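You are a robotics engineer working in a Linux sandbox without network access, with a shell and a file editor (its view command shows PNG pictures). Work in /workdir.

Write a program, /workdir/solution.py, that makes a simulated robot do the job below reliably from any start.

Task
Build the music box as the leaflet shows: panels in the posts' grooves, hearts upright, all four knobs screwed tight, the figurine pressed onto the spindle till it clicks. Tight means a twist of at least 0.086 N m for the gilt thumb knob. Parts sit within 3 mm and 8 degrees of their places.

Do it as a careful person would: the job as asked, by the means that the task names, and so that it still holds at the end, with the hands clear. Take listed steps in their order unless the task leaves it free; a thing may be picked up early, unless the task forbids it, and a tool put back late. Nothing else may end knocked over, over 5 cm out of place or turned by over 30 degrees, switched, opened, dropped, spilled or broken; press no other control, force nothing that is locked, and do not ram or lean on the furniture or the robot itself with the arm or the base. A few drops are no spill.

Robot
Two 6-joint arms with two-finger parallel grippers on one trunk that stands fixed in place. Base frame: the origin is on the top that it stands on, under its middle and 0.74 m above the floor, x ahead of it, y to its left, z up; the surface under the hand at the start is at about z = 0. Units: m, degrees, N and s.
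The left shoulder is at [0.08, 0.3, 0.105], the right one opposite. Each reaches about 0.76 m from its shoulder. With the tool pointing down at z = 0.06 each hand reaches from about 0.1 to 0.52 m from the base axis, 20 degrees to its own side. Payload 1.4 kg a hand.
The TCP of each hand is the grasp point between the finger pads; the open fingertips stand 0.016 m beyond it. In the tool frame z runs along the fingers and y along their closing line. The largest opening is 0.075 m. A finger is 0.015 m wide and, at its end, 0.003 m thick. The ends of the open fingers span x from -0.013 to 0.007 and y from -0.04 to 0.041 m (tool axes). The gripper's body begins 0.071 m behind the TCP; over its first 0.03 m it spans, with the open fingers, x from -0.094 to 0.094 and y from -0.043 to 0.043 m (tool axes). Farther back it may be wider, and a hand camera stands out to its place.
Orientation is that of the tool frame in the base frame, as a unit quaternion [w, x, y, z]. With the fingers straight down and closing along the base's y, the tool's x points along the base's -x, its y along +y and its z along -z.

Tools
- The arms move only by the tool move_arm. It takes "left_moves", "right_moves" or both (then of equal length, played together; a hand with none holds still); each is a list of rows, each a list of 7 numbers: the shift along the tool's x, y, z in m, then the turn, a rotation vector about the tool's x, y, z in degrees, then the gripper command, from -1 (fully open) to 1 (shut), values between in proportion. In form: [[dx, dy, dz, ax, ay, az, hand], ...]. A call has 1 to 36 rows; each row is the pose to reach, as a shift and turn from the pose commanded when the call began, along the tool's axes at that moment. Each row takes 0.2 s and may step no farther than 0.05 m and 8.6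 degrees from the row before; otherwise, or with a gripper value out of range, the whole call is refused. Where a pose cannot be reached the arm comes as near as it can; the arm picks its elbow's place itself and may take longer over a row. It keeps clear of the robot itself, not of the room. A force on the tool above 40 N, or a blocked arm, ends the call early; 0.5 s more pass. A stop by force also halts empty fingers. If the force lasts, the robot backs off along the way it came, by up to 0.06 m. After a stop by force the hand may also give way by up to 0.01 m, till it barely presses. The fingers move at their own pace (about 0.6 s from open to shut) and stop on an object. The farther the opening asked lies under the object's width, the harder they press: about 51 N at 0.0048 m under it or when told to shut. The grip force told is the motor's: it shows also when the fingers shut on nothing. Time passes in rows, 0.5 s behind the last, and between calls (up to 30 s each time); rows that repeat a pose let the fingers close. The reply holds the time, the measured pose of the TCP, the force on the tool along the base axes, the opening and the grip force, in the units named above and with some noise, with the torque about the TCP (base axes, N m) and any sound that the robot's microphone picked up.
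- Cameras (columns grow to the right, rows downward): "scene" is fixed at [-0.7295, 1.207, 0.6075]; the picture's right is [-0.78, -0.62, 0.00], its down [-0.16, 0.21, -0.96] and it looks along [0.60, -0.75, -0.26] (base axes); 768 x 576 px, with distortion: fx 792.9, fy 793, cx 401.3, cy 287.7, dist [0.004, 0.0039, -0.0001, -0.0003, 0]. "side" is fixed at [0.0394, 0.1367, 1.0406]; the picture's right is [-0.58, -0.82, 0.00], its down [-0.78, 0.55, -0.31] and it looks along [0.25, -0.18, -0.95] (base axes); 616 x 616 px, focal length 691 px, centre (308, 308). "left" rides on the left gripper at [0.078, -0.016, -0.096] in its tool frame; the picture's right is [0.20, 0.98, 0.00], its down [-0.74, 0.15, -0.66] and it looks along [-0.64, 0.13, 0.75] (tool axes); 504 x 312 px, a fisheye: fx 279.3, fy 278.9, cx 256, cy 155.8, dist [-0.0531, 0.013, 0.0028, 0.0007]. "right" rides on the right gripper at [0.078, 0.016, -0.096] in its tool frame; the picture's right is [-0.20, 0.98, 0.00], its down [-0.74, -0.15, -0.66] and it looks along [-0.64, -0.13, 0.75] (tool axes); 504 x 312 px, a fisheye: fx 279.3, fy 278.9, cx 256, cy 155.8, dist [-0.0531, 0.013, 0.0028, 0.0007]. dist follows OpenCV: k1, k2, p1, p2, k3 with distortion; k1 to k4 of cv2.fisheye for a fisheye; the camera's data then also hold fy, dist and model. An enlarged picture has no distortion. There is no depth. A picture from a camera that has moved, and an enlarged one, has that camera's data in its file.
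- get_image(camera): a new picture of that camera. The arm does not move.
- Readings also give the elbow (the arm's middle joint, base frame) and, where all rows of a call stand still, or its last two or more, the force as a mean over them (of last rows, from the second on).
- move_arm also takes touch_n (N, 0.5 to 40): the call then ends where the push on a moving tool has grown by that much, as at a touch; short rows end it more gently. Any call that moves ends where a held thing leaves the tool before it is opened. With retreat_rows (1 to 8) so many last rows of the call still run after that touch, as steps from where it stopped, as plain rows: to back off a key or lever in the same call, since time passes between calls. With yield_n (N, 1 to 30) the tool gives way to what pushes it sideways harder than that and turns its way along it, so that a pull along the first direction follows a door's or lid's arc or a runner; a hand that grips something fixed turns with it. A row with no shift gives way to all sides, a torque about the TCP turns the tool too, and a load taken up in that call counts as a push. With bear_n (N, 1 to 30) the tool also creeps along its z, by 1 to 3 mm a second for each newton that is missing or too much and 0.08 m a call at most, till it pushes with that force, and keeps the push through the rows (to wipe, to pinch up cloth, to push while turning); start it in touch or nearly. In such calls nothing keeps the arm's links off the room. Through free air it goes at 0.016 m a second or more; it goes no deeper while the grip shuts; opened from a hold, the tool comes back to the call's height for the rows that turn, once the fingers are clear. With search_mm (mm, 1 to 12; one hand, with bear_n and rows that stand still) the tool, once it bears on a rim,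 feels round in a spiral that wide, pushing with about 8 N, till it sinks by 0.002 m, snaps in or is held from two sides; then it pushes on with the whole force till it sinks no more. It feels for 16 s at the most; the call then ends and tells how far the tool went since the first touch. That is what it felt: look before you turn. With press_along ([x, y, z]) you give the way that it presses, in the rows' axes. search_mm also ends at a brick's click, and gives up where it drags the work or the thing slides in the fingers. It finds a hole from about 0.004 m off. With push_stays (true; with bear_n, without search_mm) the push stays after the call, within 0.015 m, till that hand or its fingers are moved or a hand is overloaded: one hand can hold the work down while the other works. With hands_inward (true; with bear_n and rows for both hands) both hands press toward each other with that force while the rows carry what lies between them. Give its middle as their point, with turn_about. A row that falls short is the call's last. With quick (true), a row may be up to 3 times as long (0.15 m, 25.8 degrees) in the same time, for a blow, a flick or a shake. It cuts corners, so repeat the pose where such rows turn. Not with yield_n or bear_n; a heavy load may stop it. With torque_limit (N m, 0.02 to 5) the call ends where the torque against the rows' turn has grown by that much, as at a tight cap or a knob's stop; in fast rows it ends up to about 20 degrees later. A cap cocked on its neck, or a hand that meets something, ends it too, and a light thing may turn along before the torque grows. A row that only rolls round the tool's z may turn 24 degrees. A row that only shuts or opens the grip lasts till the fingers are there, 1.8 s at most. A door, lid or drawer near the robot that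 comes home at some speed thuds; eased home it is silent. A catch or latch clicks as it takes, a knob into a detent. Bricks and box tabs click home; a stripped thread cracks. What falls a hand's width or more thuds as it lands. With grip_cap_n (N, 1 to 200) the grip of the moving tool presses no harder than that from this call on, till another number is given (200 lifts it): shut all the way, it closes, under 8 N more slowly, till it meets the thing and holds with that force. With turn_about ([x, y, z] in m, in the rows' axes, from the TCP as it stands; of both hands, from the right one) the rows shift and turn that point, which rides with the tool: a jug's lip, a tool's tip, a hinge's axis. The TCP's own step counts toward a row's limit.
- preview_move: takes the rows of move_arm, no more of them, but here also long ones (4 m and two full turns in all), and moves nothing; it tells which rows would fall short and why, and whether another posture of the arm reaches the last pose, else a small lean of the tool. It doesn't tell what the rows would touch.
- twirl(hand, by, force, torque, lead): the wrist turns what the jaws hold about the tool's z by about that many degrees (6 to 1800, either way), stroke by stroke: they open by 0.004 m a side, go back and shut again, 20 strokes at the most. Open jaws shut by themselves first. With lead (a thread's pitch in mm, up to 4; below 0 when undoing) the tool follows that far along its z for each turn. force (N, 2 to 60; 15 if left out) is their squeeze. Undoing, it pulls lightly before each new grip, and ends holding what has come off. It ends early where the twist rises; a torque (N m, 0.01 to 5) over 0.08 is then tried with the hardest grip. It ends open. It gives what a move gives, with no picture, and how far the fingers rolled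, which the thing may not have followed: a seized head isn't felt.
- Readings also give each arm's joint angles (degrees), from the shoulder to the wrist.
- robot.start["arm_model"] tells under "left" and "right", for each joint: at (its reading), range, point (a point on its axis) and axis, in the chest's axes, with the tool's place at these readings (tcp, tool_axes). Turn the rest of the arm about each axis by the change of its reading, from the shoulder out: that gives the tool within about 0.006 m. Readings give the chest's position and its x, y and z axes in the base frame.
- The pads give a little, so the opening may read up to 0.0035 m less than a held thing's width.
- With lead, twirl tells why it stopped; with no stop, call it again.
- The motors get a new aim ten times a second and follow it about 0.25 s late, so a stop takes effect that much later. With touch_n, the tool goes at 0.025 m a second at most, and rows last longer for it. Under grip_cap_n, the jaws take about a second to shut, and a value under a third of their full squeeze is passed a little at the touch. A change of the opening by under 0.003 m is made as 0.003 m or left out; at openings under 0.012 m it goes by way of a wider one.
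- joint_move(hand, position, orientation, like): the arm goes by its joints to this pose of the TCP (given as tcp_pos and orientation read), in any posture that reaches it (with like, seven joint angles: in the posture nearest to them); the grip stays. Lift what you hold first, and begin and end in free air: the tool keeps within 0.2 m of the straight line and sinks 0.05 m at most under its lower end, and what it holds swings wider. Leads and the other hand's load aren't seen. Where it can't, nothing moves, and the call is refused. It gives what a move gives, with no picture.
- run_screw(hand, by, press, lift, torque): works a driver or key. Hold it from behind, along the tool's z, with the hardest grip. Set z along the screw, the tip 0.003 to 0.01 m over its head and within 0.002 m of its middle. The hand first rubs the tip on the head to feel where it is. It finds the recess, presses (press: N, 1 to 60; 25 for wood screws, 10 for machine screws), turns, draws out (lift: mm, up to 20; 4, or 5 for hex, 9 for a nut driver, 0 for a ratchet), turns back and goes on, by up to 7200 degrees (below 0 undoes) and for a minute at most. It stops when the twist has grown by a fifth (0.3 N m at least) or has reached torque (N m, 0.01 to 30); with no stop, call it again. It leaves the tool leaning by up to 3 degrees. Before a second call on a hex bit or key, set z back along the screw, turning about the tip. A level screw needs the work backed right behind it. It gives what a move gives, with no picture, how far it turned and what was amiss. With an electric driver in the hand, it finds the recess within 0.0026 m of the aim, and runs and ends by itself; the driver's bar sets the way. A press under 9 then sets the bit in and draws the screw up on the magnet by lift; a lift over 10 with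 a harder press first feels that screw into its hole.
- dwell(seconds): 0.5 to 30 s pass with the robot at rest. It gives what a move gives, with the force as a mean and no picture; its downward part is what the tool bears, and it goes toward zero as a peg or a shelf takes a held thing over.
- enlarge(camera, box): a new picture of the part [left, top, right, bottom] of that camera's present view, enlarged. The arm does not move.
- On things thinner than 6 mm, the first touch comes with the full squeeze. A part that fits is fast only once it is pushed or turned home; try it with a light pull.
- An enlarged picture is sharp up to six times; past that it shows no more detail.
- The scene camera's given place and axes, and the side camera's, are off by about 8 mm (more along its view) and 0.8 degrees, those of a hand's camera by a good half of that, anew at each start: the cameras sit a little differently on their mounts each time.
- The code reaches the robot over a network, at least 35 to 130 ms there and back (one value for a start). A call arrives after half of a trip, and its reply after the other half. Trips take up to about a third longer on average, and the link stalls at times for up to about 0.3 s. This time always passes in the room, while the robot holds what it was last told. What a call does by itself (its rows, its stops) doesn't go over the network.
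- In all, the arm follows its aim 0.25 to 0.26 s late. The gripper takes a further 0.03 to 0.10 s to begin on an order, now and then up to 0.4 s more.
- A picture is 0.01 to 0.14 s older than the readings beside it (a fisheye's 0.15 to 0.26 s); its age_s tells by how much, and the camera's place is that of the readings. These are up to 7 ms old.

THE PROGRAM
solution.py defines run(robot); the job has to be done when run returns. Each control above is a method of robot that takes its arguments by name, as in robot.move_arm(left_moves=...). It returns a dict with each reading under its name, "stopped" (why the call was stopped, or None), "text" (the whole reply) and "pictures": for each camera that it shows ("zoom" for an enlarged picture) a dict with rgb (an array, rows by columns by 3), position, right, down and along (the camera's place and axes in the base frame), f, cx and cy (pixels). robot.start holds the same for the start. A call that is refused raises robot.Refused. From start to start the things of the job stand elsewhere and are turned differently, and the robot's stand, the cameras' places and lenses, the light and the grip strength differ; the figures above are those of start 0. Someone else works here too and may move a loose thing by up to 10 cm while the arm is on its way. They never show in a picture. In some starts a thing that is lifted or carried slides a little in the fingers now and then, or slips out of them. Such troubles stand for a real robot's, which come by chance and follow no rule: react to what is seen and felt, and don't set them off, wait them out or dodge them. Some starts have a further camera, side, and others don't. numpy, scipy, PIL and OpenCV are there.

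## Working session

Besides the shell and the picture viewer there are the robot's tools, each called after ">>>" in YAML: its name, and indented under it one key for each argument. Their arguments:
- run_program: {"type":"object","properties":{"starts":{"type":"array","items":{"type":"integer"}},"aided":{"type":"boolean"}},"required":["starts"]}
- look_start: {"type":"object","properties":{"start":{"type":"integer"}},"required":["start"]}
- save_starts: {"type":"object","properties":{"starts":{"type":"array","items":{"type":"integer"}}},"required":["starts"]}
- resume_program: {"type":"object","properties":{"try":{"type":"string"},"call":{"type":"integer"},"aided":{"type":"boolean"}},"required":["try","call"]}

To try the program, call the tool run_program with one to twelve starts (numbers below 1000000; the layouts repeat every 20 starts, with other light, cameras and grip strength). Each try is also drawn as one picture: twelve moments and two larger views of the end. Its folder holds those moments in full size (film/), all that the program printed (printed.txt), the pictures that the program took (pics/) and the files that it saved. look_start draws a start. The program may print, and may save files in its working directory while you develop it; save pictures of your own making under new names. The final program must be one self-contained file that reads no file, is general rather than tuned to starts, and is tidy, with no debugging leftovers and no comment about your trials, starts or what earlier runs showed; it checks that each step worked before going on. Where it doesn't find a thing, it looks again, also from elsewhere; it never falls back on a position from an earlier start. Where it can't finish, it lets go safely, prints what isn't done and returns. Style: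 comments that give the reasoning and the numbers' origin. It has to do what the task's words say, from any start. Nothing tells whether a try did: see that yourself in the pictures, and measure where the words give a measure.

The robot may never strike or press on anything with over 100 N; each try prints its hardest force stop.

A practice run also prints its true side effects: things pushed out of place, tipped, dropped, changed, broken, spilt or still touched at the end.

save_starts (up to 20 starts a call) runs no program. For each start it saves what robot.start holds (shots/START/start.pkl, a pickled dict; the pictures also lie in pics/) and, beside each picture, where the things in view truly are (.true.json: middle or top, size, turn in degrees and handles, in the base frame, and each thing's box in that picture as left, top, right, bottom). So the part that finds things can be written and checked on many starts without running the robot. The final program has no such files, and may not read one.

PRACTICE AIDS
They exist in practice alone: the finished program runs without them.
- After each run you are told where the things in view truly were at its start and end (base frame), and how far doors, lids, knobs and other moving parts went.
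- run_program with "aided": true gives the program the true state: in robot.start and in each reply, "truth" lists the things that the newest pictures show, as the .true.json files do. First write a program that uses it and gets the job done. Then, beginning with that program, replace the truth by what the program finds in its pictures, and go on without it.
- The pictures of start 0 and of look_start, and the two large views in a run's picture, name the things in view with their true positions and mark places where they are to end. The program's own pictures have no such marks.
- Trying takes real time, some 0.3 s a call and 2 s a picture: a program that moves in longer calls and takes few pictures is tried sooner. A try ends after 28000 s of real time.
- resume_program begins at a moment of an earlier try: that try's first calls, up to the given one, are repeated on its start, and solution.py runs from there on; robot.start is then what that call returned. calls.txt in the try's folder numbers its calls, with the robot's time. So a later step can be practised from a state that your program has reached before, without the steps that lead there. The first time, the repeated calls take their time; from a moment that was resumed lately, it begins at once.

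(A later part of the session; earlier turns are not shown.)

```bash
cd /workdir; cat src/a_base.py src/b_view.py src/c_arm.py
```

```text
import contextlib
import functools
import itertools

import cv2
import numpy as np
from scipy.spatial import ConvexHull
from scipy.spatial.transform import Rotation

MM, DEG = 1e-3, np.pi / 180
EX, EY, EZ = np.eye(3)


class Trouble(Exception):
    """A step went wrong; the job looks again and repeats the step."""


class Lost(Trouble):
    """A part is not, or not quite, where it was thought to be."""


# ---------------------------------------------------------------------------------------------
# Poses are 4 x 4 matrices; most helpers also take stacks of them.

def rot(v):
    v = np.asarray(v, float)
    return Rotation.from_rotvec(v.reshape(-1, 3)).as_matrix().reshape(v.shape[:-1] + (3, 3))


def rotvec(R):
    return Rotation.from_matrix(R.reshape(-1, 3, 3)).as_rotvec().reshape(R.shape[:-1])


def pose(R=np.eye(3), p=(0, 0, 0)):
    R, p = np.asarray(R, float), np.asarray(p, float)
    T = np.zeros(np.broadcast_shapes(R.shape[:-2], p.shape[:-1]) + (4, 4))
    T[..., :3, :3], T[..., :3, 3], T[..., 3, 3] = R, p, 1
    return T


def spin(axis, angle, p=(0, 0, 0)):
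    """The pose at p that is turned about axis number 0, 1 or 2."""
    T = pose(p=np.zeros(np.shape(angle) + (3,)) + p)
    i, j = (axis + 1) % 3, (axis + 2) % 3
    T[..., i, i] = T[..., j, j] = np.cos(angle)
    T[..., j, i] = np.sin(angle)
    T[..., i, j] = -T[..., j, i]
    return T


def inv(T):
    R = np.swapaxes(T[..., :3, :3], -1, -2)
    return pose(R, -(R @ T[..., :3, 3:])[..., 0])


def apply(T, points):
    return points @ np.swapaxes(T[..., :3, :3], -1, -2) + T[..., None, :3, 3]


def moved(T, shift):
    return pose(p=shift) @ T


def nudged(T, d):
    """T shifted by d[:3] and turned about its own origin by d[3:], both in the outer axes."""
    return pose(rot(d[..., 3:]) @ T[..., :3, :3], T[..., :3, 3] + d[..., :3])


def gap(A, B):
    """The d for which nudged(A, d) is B."""
    turn = rotvec(B[..., :3, :3] @ np.swapaxes(A[..., :3, :3], -1, -2))
    return np.concatenate([B[..., :3, 3] - A[..., :3, 3], turn], -1)


def norm(v):
    return np.linalg.norm(v, axis=-1)


def unit(v):
    return v / np.maximum(norm(v), 1e-12)[..., None]


def angle_between(a, b):
    return np.arccos(np.clip((unit(a) * unit(b)).sum(-1), -1, 1))


def spread(shift, turn):
    """Six standard deviations of a pose from one for the shift and one for the turn."""
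    return np.repeat([shift, turn], 3)


def in_axes(R, shift, turn):
    """A pose's covariance from standard deviations (mm, degrees) along the axes R."""
    axes = np.kron(np.eye(2), R[:3, :3]) * np.r_[np.multiply(shift, MM), np.multiply(turn, DEG)]
    return axes @ axes.T


# ---------------------------------------------------------------------------------------------
# The readings are degrees off, but the project board carries a 10 mm grid from which a picture
# tells its camera's place to about 0.1 mm. So the world frame is the board's: the origin lies on
# the table under the board's middle (where the plinth is fixed), x points away from the robot.

MAT_Z = 18 * MM
MAT_HALF = np.array([160, 420]) * MM
PITCH = 10 * MM
# How boldly each grid line is printed (0 to 9), from -150 to 150 mm in x and from -410 to 410 mm
# in y. The pattern tells the lines apart.
BOLDNESS = [np.array([int(c) for c in text], float) for text in (
    '9555595555955559555595555955559',
    '29695295863947749378492685925868147680367812588214783147840368412595214852138631387')]


def sample(image, uv, mode=cv2.INTER_LINEAR):
    """The image's values at pixel positions of any shape; zero outside."""
    flat = np.clip(uv.reshape(-1, 2), -9, 4000).astype(np.float32)
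    padded = np.pad(flat, ((0, 1024 - len(flat) % 1024), (0, 0))).reshape(-1, 1024, 2)
    values = cv2.remap(image, padded, None, mode).reshape((-1,) + image.shape[2:])
    return values[:len(flat)].reshape(uv.shape[:-1] + image.shape[2:])


class View:
    """An undistorted picture and its camera's pose T in the world (z along the view)."""

    def __init__(self, picture, T):
        self.rgb = np.ascontiguousarray(picture['rgb'][..., :3], np.uint8)
        self.f = picture['f']
        self.centre = np.array([picture['cx'], picture['cy']]) - 0.5
        self.size = np.array(self.rgb.shape[1::-1])
        self.T = T
        self.information = self.tints = self.clear = None
        self.soft = cv2.GaussianBlur(self.rgb.astype(np.float32), (0, 0), 0.8)
        r, g, b = np.moveaxis(self.soft + 4, -1, 0)
        self.blue = ((b > 1.1 * r) & (b > 1.03 * g) & (b > 35)).astype(np.uint8)
        self.board_colour = np.log(np.median(self.soft[self.blue > 0], 0) + 2) if self.blue.any() else None
        self.light = np.log(self.rgb[..., :2].astype(np.float32).sum(2) + 10)
        self.slope = [cv2.Sobel(self.soft, -1, 1 - k, k, scale=1 / 8) for k in (0, 1)]
        # An edge counts from about 2 % of the brightness per pixel; grid lines and shadows on
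        # the board do not count.
        self.gain = (1 - cv2.erode(self.blue, np.ones((3, 3), np.uint8))) / (0.02 * norm(self.soft) + 1.5)

    @property
    def eye(self):
        return self.T[:3, 3]

    def project(self, points):
        local = (points - self.eye) @ self.T[:3, :3]
        return local[..., :2] / np.maximum(local[..., 2:], 1e-4) * self.f + self.centre

    def inside(self, uv, border=2):
        return ((uv >= border) & (uv <= self.size - 1 - border)).all(-1)

    def rays(self, uv):
        """Directions through pixels, in the camera's axes."""
        return np.concatenate([(uv - self.centre) / self.f, np.ones(uv.shape[:-1] + (1,))], -1)

    def on_level(self, uv, z):
        d = self.rays(np.asarray(uv, float)) @ self.T[:3, :3].T
        return self.eye + d * ((z - self.eye[2]) / np.minimum(d[..., 2:], -1e-3))


def grid_points(view):
    """Points on thin bright lines in the blue: rays, normals of their lines' planes, weights."""
    g = cv2.GaussianBlur(view.light, (0, 0), 1.1 if view.f < 650 else 1.8)
    d1, d2 = np.float32([[-0.5, 0, 0.5]]), np.float32([[1, -2, 1]])
    gx, gy, xx, yy = (cv2.filter2D(g, -1, k) for k in (d1, d1.T, d2, d2.T))
    xy = cv2.filter2D(gx, -1, d1.T)
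    root = np.hypot(xx - yy, 2 * xy)
    across, along = (xx + yy - root) / 2, (xx + yy + root) / 2
    angle = 0.5 * np.arctan2(2 * xy, xx - yy) + np.pi / 2
    n = np.stack([np.cos(angle), np.sin(angle)], -1)
    to_crest = n * (-(gx * n[..., 0] + gy * n[..., 1]) / np.minimum(across, -1e-9))[..., None]
    mask = cv2.erode(view.blue, np.ones((5, 5), np.uint8), borderValue=0) > 0
    mask &= (across < (-0.004 if view.f < 650 else -0.002)) & (abs(along) < -0.4 * across)
    mask &= (abs(to_crest) < 0.55).all(-1)
    rays = view.rays(np.argwhere(mask)[:, ::-1] + to_crest[mask].astype(float))
    tangents = np.c_[-n[mask][:, 1], n[mask][:, 0], np.zeros(len(rays))]
    return rays, unit(np.cross(rays, tangents)), np.minimum(-across[mask], 0.04).astype(float)


def line_axes(planes, R):
    """Per point: the world axis that is constant along its line, and the misfit of that."""
    tilt = abs(planes @ R.T)[:, :2]
    return tilt.argmax(1), tilt.min(1)


def grid_rotation(view, rays, planes, weight):
    """The camera's rotation that makes the lines run along x and y."""
    R = view.T[:3, :3]
    for scale in (0.25, 0.15, 0.1, 0.07, 0.05, 0.035, 0.025):
        run = np.eye(3)[1 - line_axes(planes, R)[0]]
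        e, J = (planes @ R.T * run).sum(1), np.cross(planes @ R.T, run)
        w = weight / (1 + (e / scale) ** 2) ** 2
        R = rot(-np.linalg.solve(J.T @ (J * w[:, None]) + 1e-4 * np.eye(3), J.T @ (w * e))) @ R
    # One pixel's direction is biased by a degree or two; connected pieces of line are not.
    axis, misfit = line_axes(planes, R)
    pixel = np.round(rays[:, :2] * view.f + view.centre).astype(int)
    piece = np.zeros(len(rays), int)
    for a in (0, 1):
        mine = (axis == a) & (misfit < 0.12)
        image = np.zeros(view.blue.shape, np.uint8)
        image[pixel[mine, 1], pixel[mine, 0]] = 1
        piece[mine] = 2 * cv2.connectedComponents(image)[1][pixel[mine, 1], pixel[mine, 0]] + a
    keep = (piece > 0) & (np.bincount(piece)[piece] >= 6)
    rays, across, weight, piece = unit(rays[keep]), np.eye(3)[axis[keep]], weight[keep], piece[keep]

    def mean(x):
        return (np.bincount(piece, x) / np.maximum(np.bincount(piece), 1))[piece]

    for _ in range(6 if keep.sum() > 100 else 0):
        d = rays @ R.T
        a, z = (d * across).sum(1), -d[:, 2]
        J = np.cross(d, (across * z[:, None] + EZ * a[:, None]) / (a * a + z * z)[:, None])
        terms = np.stack([t - mean(t) for t in (np.arctan2(a, z), *J.T)], 1)
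        terms *= np.hypot(a, z)[:, None] * view.f
        e, J = terms[:, 0], terms[:, 1:]
        w = weight / (1 + mean(e * e) / 0.2 ** 2) ** 2
        R = rot(-np.linalg.solve(J.T @ (J * w[:, None]) + np.eye(3), J.T @ (w * e))) @ R
    return R


def grid_position(view, R, rays, planes, weight):
    """The camera's height from the lines' spacing, and its x and y up to whole squares."""
    axis, misfit = line_axes(planes, R)
    d = rays @ R.T
    slope = d[:, :2] / np.maximum(-d[:, 2:], 1e-3)
    w = weight * (misfit < 0.12) * np.exp(-norm(slope - np.median(slope, 0)) ** 2 / 0.18)
    heights = (view.eye[2] - MAT_Z) * np.linspace(0.8, 1.2, 161)
    waves = [np.exp(2j * np.pi / PITCH * np.outer(heights, slope[axis == a, a])) @ w[axis == a]
             for a in (0, 1)]
    best = (abs(waves[0]) + abs(waves[1])).argmax()
    phase = -np.angle([waves[0][best], waves[1][best]]) / (2 * np.pi) * PITCH
    return np.r_[phase + np.round((view.eye[:2] - phase) / PITCH) * PITCH, heights[best] + MAT_Z]


def grid_refine(view, T, rays, planes, weight):
    """Fits the camera to the nearest grid lines. Gives the pose and its information matrix, or
    None where the lines do not fit."""
    axis, misfit = line_axes(planes, T[:3, :3])
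    keep = (misfit < 0.12) & ((unit(rays) @ T[2, :3]) < -0.35)
    if keep.sum() < 300:
        return None
    rays, across, weight = rays[keep], np.eye(3)[axis[keep]], weight[keep]
    weight = weight / weight.mean()
    off_middle = norm(unit(rays) - unit(np.median(rays, 0)))
    start, stay = T, np.diag(spread(4 * MM, 1 * DEG) ** -2.0)
    for reach, scale in ((0.25, 2.5), (0.3, 1.5), (0.4, 1), (0.6, 0.6), (3, 0.4), (3, 0.3), (3, 0.3)):
        d, height = rays @ T[:3, :3].T, T[2, 3] - MAT_Z
        a, own = (d * across).sum(1), across @ T[:3, 3]
        line = np.round((own - height * a / d[:, 2]) / PITCH) * PITCH
        n = across * height + EZ * (line - own)[:, None]
        # Residuals in units of 1/350 rad (a pixel of a wide picture), whatever the zoom.
        to_pixels = 350 / norm((n @ T[:3, :3])[:, :2])
        e = (n * d).sum(1) * to_pixels
        J = np.c_[-across[:, :2] * d[:, 2:], a, np.cross(d, n)] * to_pixels[:, None]
        w = weight / (1 + (e / scale) ** 2) ** 2 * np.exp(-(off_middle / reach) ** 2 / 2)
        # Neighbouring points share their errors: about a hundred count as one with 0.3 px.
        H = J.T @ (J * w[:, None]) / 9
        T = nudged(T, -np.linalg.solve(H + stay, J.T @ (w * e) / 9 + stay @ gap(start, T)))
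    good = abs(e) < 0.5
    enough = min(good @ across[:, 0], good @ across[:, 1]) > 80
    return (T, H) if enough and np.average(good, weights=weight) > 0.65 else None


def grid_squares(view, T, doubt):
    """Shifts T by the whole squares that best suit the lines' boldness, the board's outline and
    the expected place, which is good to about `doubt`."""
    expected, view.T = view.T, T
    shifts = np.arange(-25, 26)
    lines = np.arange(-70, 71)
    clean = cv2.erode(view.blue, np.ones((3, 3), np.uint8))
    score = []
    for a in (0, 1):
        points = np.zeros((len(lines), len(lines), 7, 3)) + MAT_Z
        points[..., a] = lines[:, None, None] * PITCH + np.array([-4, -3, -0.8, 0, 0.8, 3, 4]) * MM
        points[..., 1 - a] = (lines[:, None] + 0.5) * PITCH
        uv = view.project(points)
        ok = sample(clean, uv, cv2.INTER_NEAREST).all(2) & (norm(uv[:, :, 0] - uv[:, :, -1]) > 7)
        contrast = sample(view.light, uv) @ np.array([-3, -3, 4, 4, 4, -3, -3])
        seen = np.flatnonzero(ok.sum(1) >= 3)
        bold = np.array([np.median(contrast[i, ok[i]]) for i in seen])
        pattern = np.pad(BOLDNESS[a], 100)
        s = -0.5 * ((T[a, 3] + shifts * PITCH - expected[a, 3]) / doubt) ** 2
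        for k, shift in enumerate(shifts if len(seen) >= 5 else ()):
            printed = pattern[lines[seen] + shift + len(pattern) // 2]
            likeness = unit(bold - bold.mean()) @ unit(printed - printed.mean())
            s[k] -= min(len(seen), 16) / 2 * np.log(1.05 - max(likeness, 0) ** 2)
        # Blue beyond the board's edge, or none shortly before it, speaks against a shift.
        points[..., a] += PITCH / 2
        uv = view.project(points[:, :, 3])
        blue = sample(view.blue, uv, cv2.INTER_NEAREST).sum(1) >= 3
        on_board = abs((lines + 0.5 + shifts[:, None]) * PITCH) < MAT_HALF[a]
        near_blue = view.inside(uv)[:, sample(clean, uv, cv2.INTER_NEAREST).any(0)].sum(1) >= 6
        score.append(s - 2.0 * (~on_board @ (1.0 * blue)) - 1.0 * (on_board @ (1.0 * (near_blue & ~blue))))
    view.T = expected
    return moved(T, [shifts[s.argmax()] * PITCH for s in score] + [0])


def locate(view, doubt):
    """Replaces the view's expected camera pose by the measured one, if the grid is seen well."""
    points = grid_points(view)
    if len(points[0]) < 400:
        return False
    found = grid_refine(view, view.T, *points) if doubt < 2 * MM else None
    if found is None:
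        R = grid_rotation(view, *points)
        found = grid_refine(view, pose(R, grid_position(view, R, *points)), *points)
        if found is None:
            return False
        found = grid_squares(view, found[0], max(doubt, 3 * MM)), found[1]
    if norm(found[0][:3, 3] - view.eye) > 4 * doubt + 4 * MM:
        return False
    view.T, view.information = found
    return True


# ---------------------------------------------------------------------------------------------
# The arms. Lengths and limits are those of robot.start["arm_model"], whose third joint is a dummy.

REAL_JOINTS = [0, 1, 3, 4, 5, 6]
LOW = np.array([-148, -88, 2, -88, 2, -118]) * DEG
HIGH = np.array([173, 118, 175, 88, 178, 118]) * DEG
UPPER_ARM, FOREARM, WRIST = 0.264, np.array([-0.06, 0, 0.245]), 0.074
HAND = np.array([0.044, 0, 0.1663])  # the TCP from the wrist's middle: it is off the roll axis
FULL_OPENING, HARDEST = 75 * MM, 200
ROW_TIME = 0.2
# Measured per joint: how far the aim must lead it against friction, how much its stopping place
# scatters (it sticks and slips), half its backlash, and the wrist's extra lag in seconds.
FRICTION = np.array([0.28, 1.05, 0.8, 0.62, 0.64, 0.62]) * DEG
SCATTER = np.array([0.06, 0.16, 0.26, 0.19, 0.09, 0.14]) * DEG
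BACKLASH = np.array([0.12, 0, 0, 0.04, 0.08, 0.08]) * DEG
EXTRA_LAG = np.array([0, 0, 0, 0.12, 0.12, 0.12])
STIFFNESS = np.array([80, 80, 80, 10, 10, 10])  # N m per radian of lead
< truncated lines 333-412 >
...icture['position'])


class Arm:
    """One arm: calibrates itself from its pictures and moves to true world poses."""

    def __init__(self, robot, name):
        self.robot, self.name = robot, name
        self.side = 1 if name == 'right' else -1
        self.foot = pose(p=(0.06, -0.3 * self.side, 0))
        self.lens = robot.start['pictures'][name]
        self.x = np.zeros(len(UNKNOWNS))
        self.x[:3] = self.foot[:3, 3] - (0.32, -0.05, 0)  # the board lies ahead, between the arms
        self.x_first = self.x.copy()
        self.covariance = np.diag(UNKNOWNS ** 2)
        self.samples, self.board_colours = [], []
        self.fix = None
        self.link = None
        self.heard = ''
        self.read(robot.start)
        self.mount = inv(self.read_pose) @ camera_pose(self.lens)
        self.aim, self.aim_known = self.motor.copy(), False
        self.bias = np.zeros(6)
        self.opening = FULL_OPENING
        self.grip_cap = HARDEST
        self.held = self.gripped = None  # the part with the tool's pose in its frame; its width

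    def read(self, reply):
        """Takes in a reply. The joint angles and the tool's pose are rounded in different ways,
        so together they tell the motors' angles best."""
        w, x, y, z = reply[self.name + '_orientation']
        self.read_pose = pose(Rotation.from_quat([x, y, z, w]).as_matrix(), reply[self.name + '_tcp_pos'])
        q = np.array(reply[self.name + '_joint angles'])[REAL_JOINTS] * DEG
        frames = links(self.side, q)
        weight = 1 / spread(0.12 * MM, 0.045 * DEG)
        J = jacobian(self.side, frames, frames[6][:3, 3]) * weight
        miss = gap(self.foot @ frames[6], self.read_pose) * weight
        self.motor = q + np.linalg.solve(J @ J.T + np.eye(6) / (0.04 * DEG) ** 2, J @ miss)
        self.link = np.clip(self.motor if self.link is None else self.link,
                            self.motor - BACKLASH, self.motor + BACKLASH)
        self.width = reply[self.name + '_gripper_width']
        self.heard += ''.join(line for line in reply.get('text', '').splitlines() if line.startswith('heard'))
        if 'heard' in reply.get('text', ''): DEV.log('HEARD', [l for l in reply['text'].splitlines() if 'heard' in l])  # DEV
        self.force = np.array(reply.get(self.name + '_mean force', reply[self.name + '_ft_force']))

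    # ----- the calibrated model

    def bend(self, q, x):
        """True less read joint angles."""
        frames = links(self.side, q)
        lever = -jacobian(self.side, frames, frames[5][..., :3, 3] + 0.07 * frames[5][..., :3, 2])[..., 2]
        return x[..., ZERO] + x[..., SAG] * lever + x[..., SCALE] * np.sin(q - MID_POSTURE)

    def frames(self, q, x=None):
        x = self.x if x is None else x
        base = nudged(np.eye(4), x[..., BASE])
        return [base @ f for f in links(self.side, q + self.bend(q, x))]

    def camera_on_tool(self, x=None):
        return nudged(self.mount, (self.x if x is None else x)[..., MOUNT])

    def local_fix(self, near):
        """What the model missed in the last picture; it fades over some centimetres."""
        if self.fix is None:
            return np.zeros(6)
        away = gap(self.fix[0], near) / spread(80 * MM, 25 * DEG)
        return self.fix[1] * np.exp(-(away * away).sum(-1, keepdims=True))

    def tool(self, q=None):
        T = self.frames(self.link if q is None else q)[6]
        return nudged(T, self.local_fix(T))

    def solve(self, T):
        """The joint readings at which the tool truly is at T."""
        true = joints_for(self.side, inv(nudged(np.eye(4), self.x[BASE])) @ nudged(T, -self.local_fix(T)))
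        return true - self.bend(true - self.bend(true - self.x[ZERO], self.x), self.x)

    def solve_roughly(self, T):
        """The same to a degree or two, for very many poses."""
        return joints_for(self.side, inv(nudged(np.eye(4), self.x[BASE])) @ T) - self.bend(MID_POSTURE, self.x)

    def calibrate(self):
        """Least squares over the located pictures: the first dozen and the latest forty."""
        chosen = self.samples[:12] + self.samples[12:][-40:]
        q, seen, whiten = (np.array(part) for part in zip(*chosen))
        free = np.flatnonzero(UNKNOWNS)
        for _ in range(3 if len(chosen) < 6 else 1):
            xs = np.tile(self.x, (len(free) + 1, 1))
            xs[np.arange(len(free)) + 1, free] += 1e-5
            cameras = self.frames(q, xs[:, None])[6] @ self.camera_on_tool(xs[:, None])
            r = (whiten @ gap(seen, cameras)[..., None])[..., 0]
            r = (r / np.sqrt(1 + (norm(r[0]) / 6) ** 2 * (len(chosen) > 5))[:, None]).reshape(len(xs), -1)
            r = np.c_[r, (xs - self.x_first)[:, free] / UNKNOWNS[free]]
            J = (r[1:] - r[0]) / 1e-5
            self.covariance[np.ix_(free, free)] = covariance = np.linalg.inv(J @ J.T)
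            self.x[free] -= covariance @ J @ r[0]

    def doubt(self):
        """How far off the camera's predicted place may be."""
        xs = self.x + np.eye(len(self.x)) * 1e-5
        places = (self.frames(self.link, xs)[6] @ self.camera_on_tool(xs))[:, :3, 3]
        J = (places - (self.frames(self.link)[6] @ self.camera_on_tool())[:3, 3]) / 1e-5
        return np.sqrt(np.linalg.eigvalsh(J.T @ self.covariance @ J)[-1] + (0.5 * MM) ** 2)

    def look(self, point=None, radius=None):
        """A located picture: a wide one, or one of what lies within `radius` of a world point."""
        expected = self.tool() @ self.camera_on_tool()
        middle, half = np.array([0.0, -0.3]), 0.85
        if point is not None:
            local = apply(inv(expected), np.array([point]))[0]
            middle = np.clip(local[:2] / max(local[2], 0.02), (-0.7, -0.55), (0.7, 0.5))
            half = np.clip(radius * norm(local) / max(local[2], 0.02) ** 2, 0.2, 0.85)
        # The box is given in the fisheye's pixels; its width sets the square that comes back.
        ends = middle + np.array([[-half, 0], [0, 0], [half, 0]])
        theta = np.arctan(norm(ends))
        bent = theta * (1 + sum(k * theta ** (2 * i + 2) for i, k in enumerate(self.lens['dist'])))
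        uv = unit(ends) * bent[:, None] * self.lens['f'] + (self.lens['cx'], self.lens['cy'])
        height, width = self.lens['rgb'].shape[:2]
        row = int(np.clip(uv[1, 1], 12, height - 12))
        box = [int(max(uv[0, 0], 0)), row - 10, int(min(uv[2, 0], width)), row + 10]
        view = View(self.robot.enlarge(camera=self.name, box=box)['pictures']['zoom'], expected)
        view.hand = self  # DEV
        if locate(view, self.doubt()):
            # The model is good to about 0.4 mm and 0.1 degrees; the picture adds its own doubt.
            model = np.diag(spread(0.35 * MM, 0.09 * DEG) ** 2)
            noise = np.linalg.inv(view.information + 1e-3 * np.eye(6))
            self.samples.append((self.link.copy(), view.T, np.linalg.cholesky(np.linalg.inv(model + noise)).T))
            self.calibrate()
            plain = self.frames(self.link)[6]
            camera = plain @ self.camera_on_tool()
            view.T = nudged(camera, 4 * model @ np.linalg.solve(4 * model + noise, gap(camera, view.T)))
            self.fix = plain, gap(plain, view.T @ inv(self.camera_on_tool()))
        if view.blue.mean() > 0.15:
            self.board_colours.append(view.board_colour)
        view.board_colour = np.median(self.board_colours or [np.log([95, 113, 132])], 0)
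        view.tool, view.width = self.tool(), self.width
        view.carried = [(self.held[0].kind.shape, view.tool @ inv(self.held[1]))] if self.held else []
        DEV.saw(view, expected)  # DEV
        return view

    # ----- moving

    def send(self, aims, opening=None, **options):
        """Plays rows of commanded joint angles. Gives the reason for a stop, or None."""
        if opening is not None:
            self.opening = opening
        aims = np.clip(np.reshape(aims, (-1, 6)), LOW + 0.3 * DEG, HIGH - 0.3 * DEG)
        # Rows may be 50 mm and 8.6 degrees long; longer ones are split.
        while True:
            chain = np.vstack([self.aim, aims])
            poses = links(self.side, chain)[6]
            steps = gap(poses[:-1], poses[1:])
            length = np.maximum(norm(steps[:, :3]) / 0.048, norm(steps[:, 3:]) / (8.3 * DEG))
            parts = 1 + (length / (3 if options.get('quick') else 1)).astype(int)
            if parts.max() == 1:
                break
            aims = np.vstack([np.linspace(a, b, n + 1)[1:] for a, b, n in zip(chain, aims, parts)])
        for first in range(0, len(aims), 36):
            batch = aims[first:first + 36]
            local = inv(links(self.side, self.aim)[6]) @ links(self.side, batch)[6]
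            rows = np.c_[local[:, :3, 3], rotvec(local[:, :3, :3]) / DEG,
                         np.full(len(batch), np.clip(1 - 2 * self.opening / FULL_OPENING, -1, 1))]
            reply = self.robot.move_arm(**{self.name + '_moves': rows.tolist()}, **options)
            self.read(reply)
            self.reply = reply
            self.aim = batch[-1].copy()
            if reply['stopped']:
                self.lose_aim()
                return reply['stopped']
        return None

    def lose_aim(self):
        """After a stop the command is somewhere near the arm; regain_aim settles it."""
        self.aim, self.aim_known = self.motor.copy(), False

    def regain_aim(self):
        """In free air: one absolute move, to where the arm is, makes the command known again."""
        if not self.aim_known:
            T = self.foot @ links(self.side, self.aim)[6]
            x, y, z, w = Rotation.from_matrix(T[:3, :3]).as_quat()
            like = np.insert(self.aim / DEG, 2, 0)
            try:
                self.read(self.robot.joint_move(hand=self.name, position=T[:3, 3].tolist(),
                                                orientation=[w, x, y, z], like=like.tolist()))
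                self.aim_known, self.bias = True, np.zeros(6)
            except self.robot.Refused:
                pass

    def lead(self, q, way):
        """How far the aim must be ahead of joints that move this way. The shoulder's friction
        and sag grow with the hand's reach; the bias is what the last moves lacked."""
        frames = links(self.side, q)
        reach = norm(frames[5][:2, 3] + 0.07 * frames[5][:2, 2]) - 0.02
        lead = way * FRICTION
        lead[1] = (0.4 - 1.8 * reach + way[1] * (0.1 + 2.8 * reach)) * DEG
        return lead + self.bias

    def follow(self, path, rest=2, learn=0.3, **options):
        """Takes the links through rows of joint angles. Each joint's aim leads it by its friction
        and backlash in the way it is going, and the wrist's also by its lag."""
        path = np.vstack([self.link, np.reshape(path, (-1, 6))])
        aims, way, anchor = [], np.zeros(6), self.link.copy()
        # A joint that is to stand still is eased off, or it would creep.
        eased = (self.aim + self.motor + self.lead(self.link, way)) / 2
        for k, q in enumerate(path[1:], 1):
            going = abs(q - anchor) > 0.04 * DEG
            way, anchor = np.where(going, np.sign(q - anchor), way), np.where(going, q, anchor)
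            early = (path[min(k + 1, len(path) - 1)] - q) * EXTRA_LAG / ROW_TIME
            aims.append(np.where(way == 0, eased, q + self.lead(q, way) + way * BACKLASH + early))
        stopped = self.send(aims + aims[-1:] * rest, **options)
        if not stopped:
            self.link = np.clip(self.link - way * BACKLASH * (abs(self.motor - path[-2]) > 4 * BACKLASH),
                                self.motor - BACKLASH, self.motor + BACKLASH)
            lack = abs(way) * (self.aim - self.motor - self.lead(self.link, way))
            if learn: DEV.lead(self, way, path)  # DEV
            self.bias = np.clip(self.bias + learn * np.clip(lack, -0.6 * DEG, 0.6 * DEG), -1.2 * DEG, 1.2 * DEG)
        return stopped

    def go(self, path, **options):
        """The same in free air, where the arm has to arrive; friction explains 2 degrees at most."""
        stopped = self.follow(path, **options)
        if not stopped and abs(self.aim - self.motor).max() > 4.5 * DEG:
            stopped = 'it fell short'
            DEV.log('short', (self.aim - self.motor) / DEG, self.force, self.reply['text'][:300])  # DEV
            self.relax()
            self.lose_aim()
        if stopped:
            raise Trouble(f'the {self.name} arm stopped: {stopped}')

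    def line(self, T, speed):
        """Rows of joint angles that take the tool straight to T."""
        start = self.tool()
        d = gap(start, T)
        return self.solve(nudged(start, d * eased_shares(max(norm(d[:3]), 0.15 * norm(d[3:])) / speed)[:, None]))

    def miss(self, T, point):
        """The shift and turn that a point riding with the tool lacks of where it would be at T."""
        return gap(self.tool() @ pose(p=point), T @ pose(p=point))

    def settle(self, T, point, within, turn=0.7 * DEG, height=1.2 * MM, tries=10):
        """Brings a point on the tool to its place. A joint cannot creep, so each try takes a
        run-up, from above, with only those joints that promise more gain than scatter."""
        limits = np.array([within, within, height, turn, turn, turn])
        for left in range(tries, -1, -1):
            error = self.miss(T, point) / limits
            if max(norm(error[:2]), *abs(error[2:])) < 1 + 0.5 * (left < tries / 2):
                DEV.log('settled after', tries - left, error * limits / spread(MM, DEG))  # DEV
                return True
            if not left:
                break
            frames = self.frames(self.link)
            J = jacobian(self.side, frames, apply(frames[6], point[None])[0]) / limits
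            options = []
            for used in list(itertools.product((0, 1), repeat=6))[1:]:
                step = np.linalg.lstsq(J.T * used, error, rcond=1e-6)[0] * used
                options.append((norm(error - step @ J) ** 2 + (SCATTER * norm(J)) ** 2 @ used, step, used))
            _, step, used = min(options, key=lambda option: option[0])
            way = np.where(J[:, 2] > 0, -1, 1) * used
            back = self.link + way * np.minimum(way * step - 0.5 * DEG, 0)
            if self.follow([back, back, self.link + step], learn=0.5):
                break
        DEV.log('not settled', error * limits / spread(MM, DEG))  # DEV
        return False

    def holds(self):
        """Whether the jaws are still as far apart as when they took the part."""
        return bool(self.held) and abs(self.width - self.gripped) < min(4 * MM, 0.6 * self.gripped)

    def fingers(self, opening, cap=HARDEST):
        """Moves the fingers alone; the call lasts till they are there."""
        options = {} if cap == self.grip_cap else {'grip_cap_n': cap}
        self.grip_cap = cap
        return self.send([self.aim], opening, **options)

    def relax(self):
        """Takes back whatever the joints push with."""
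        self.send([self.motor + self.lead(self.link, np.zeros(6))])
```

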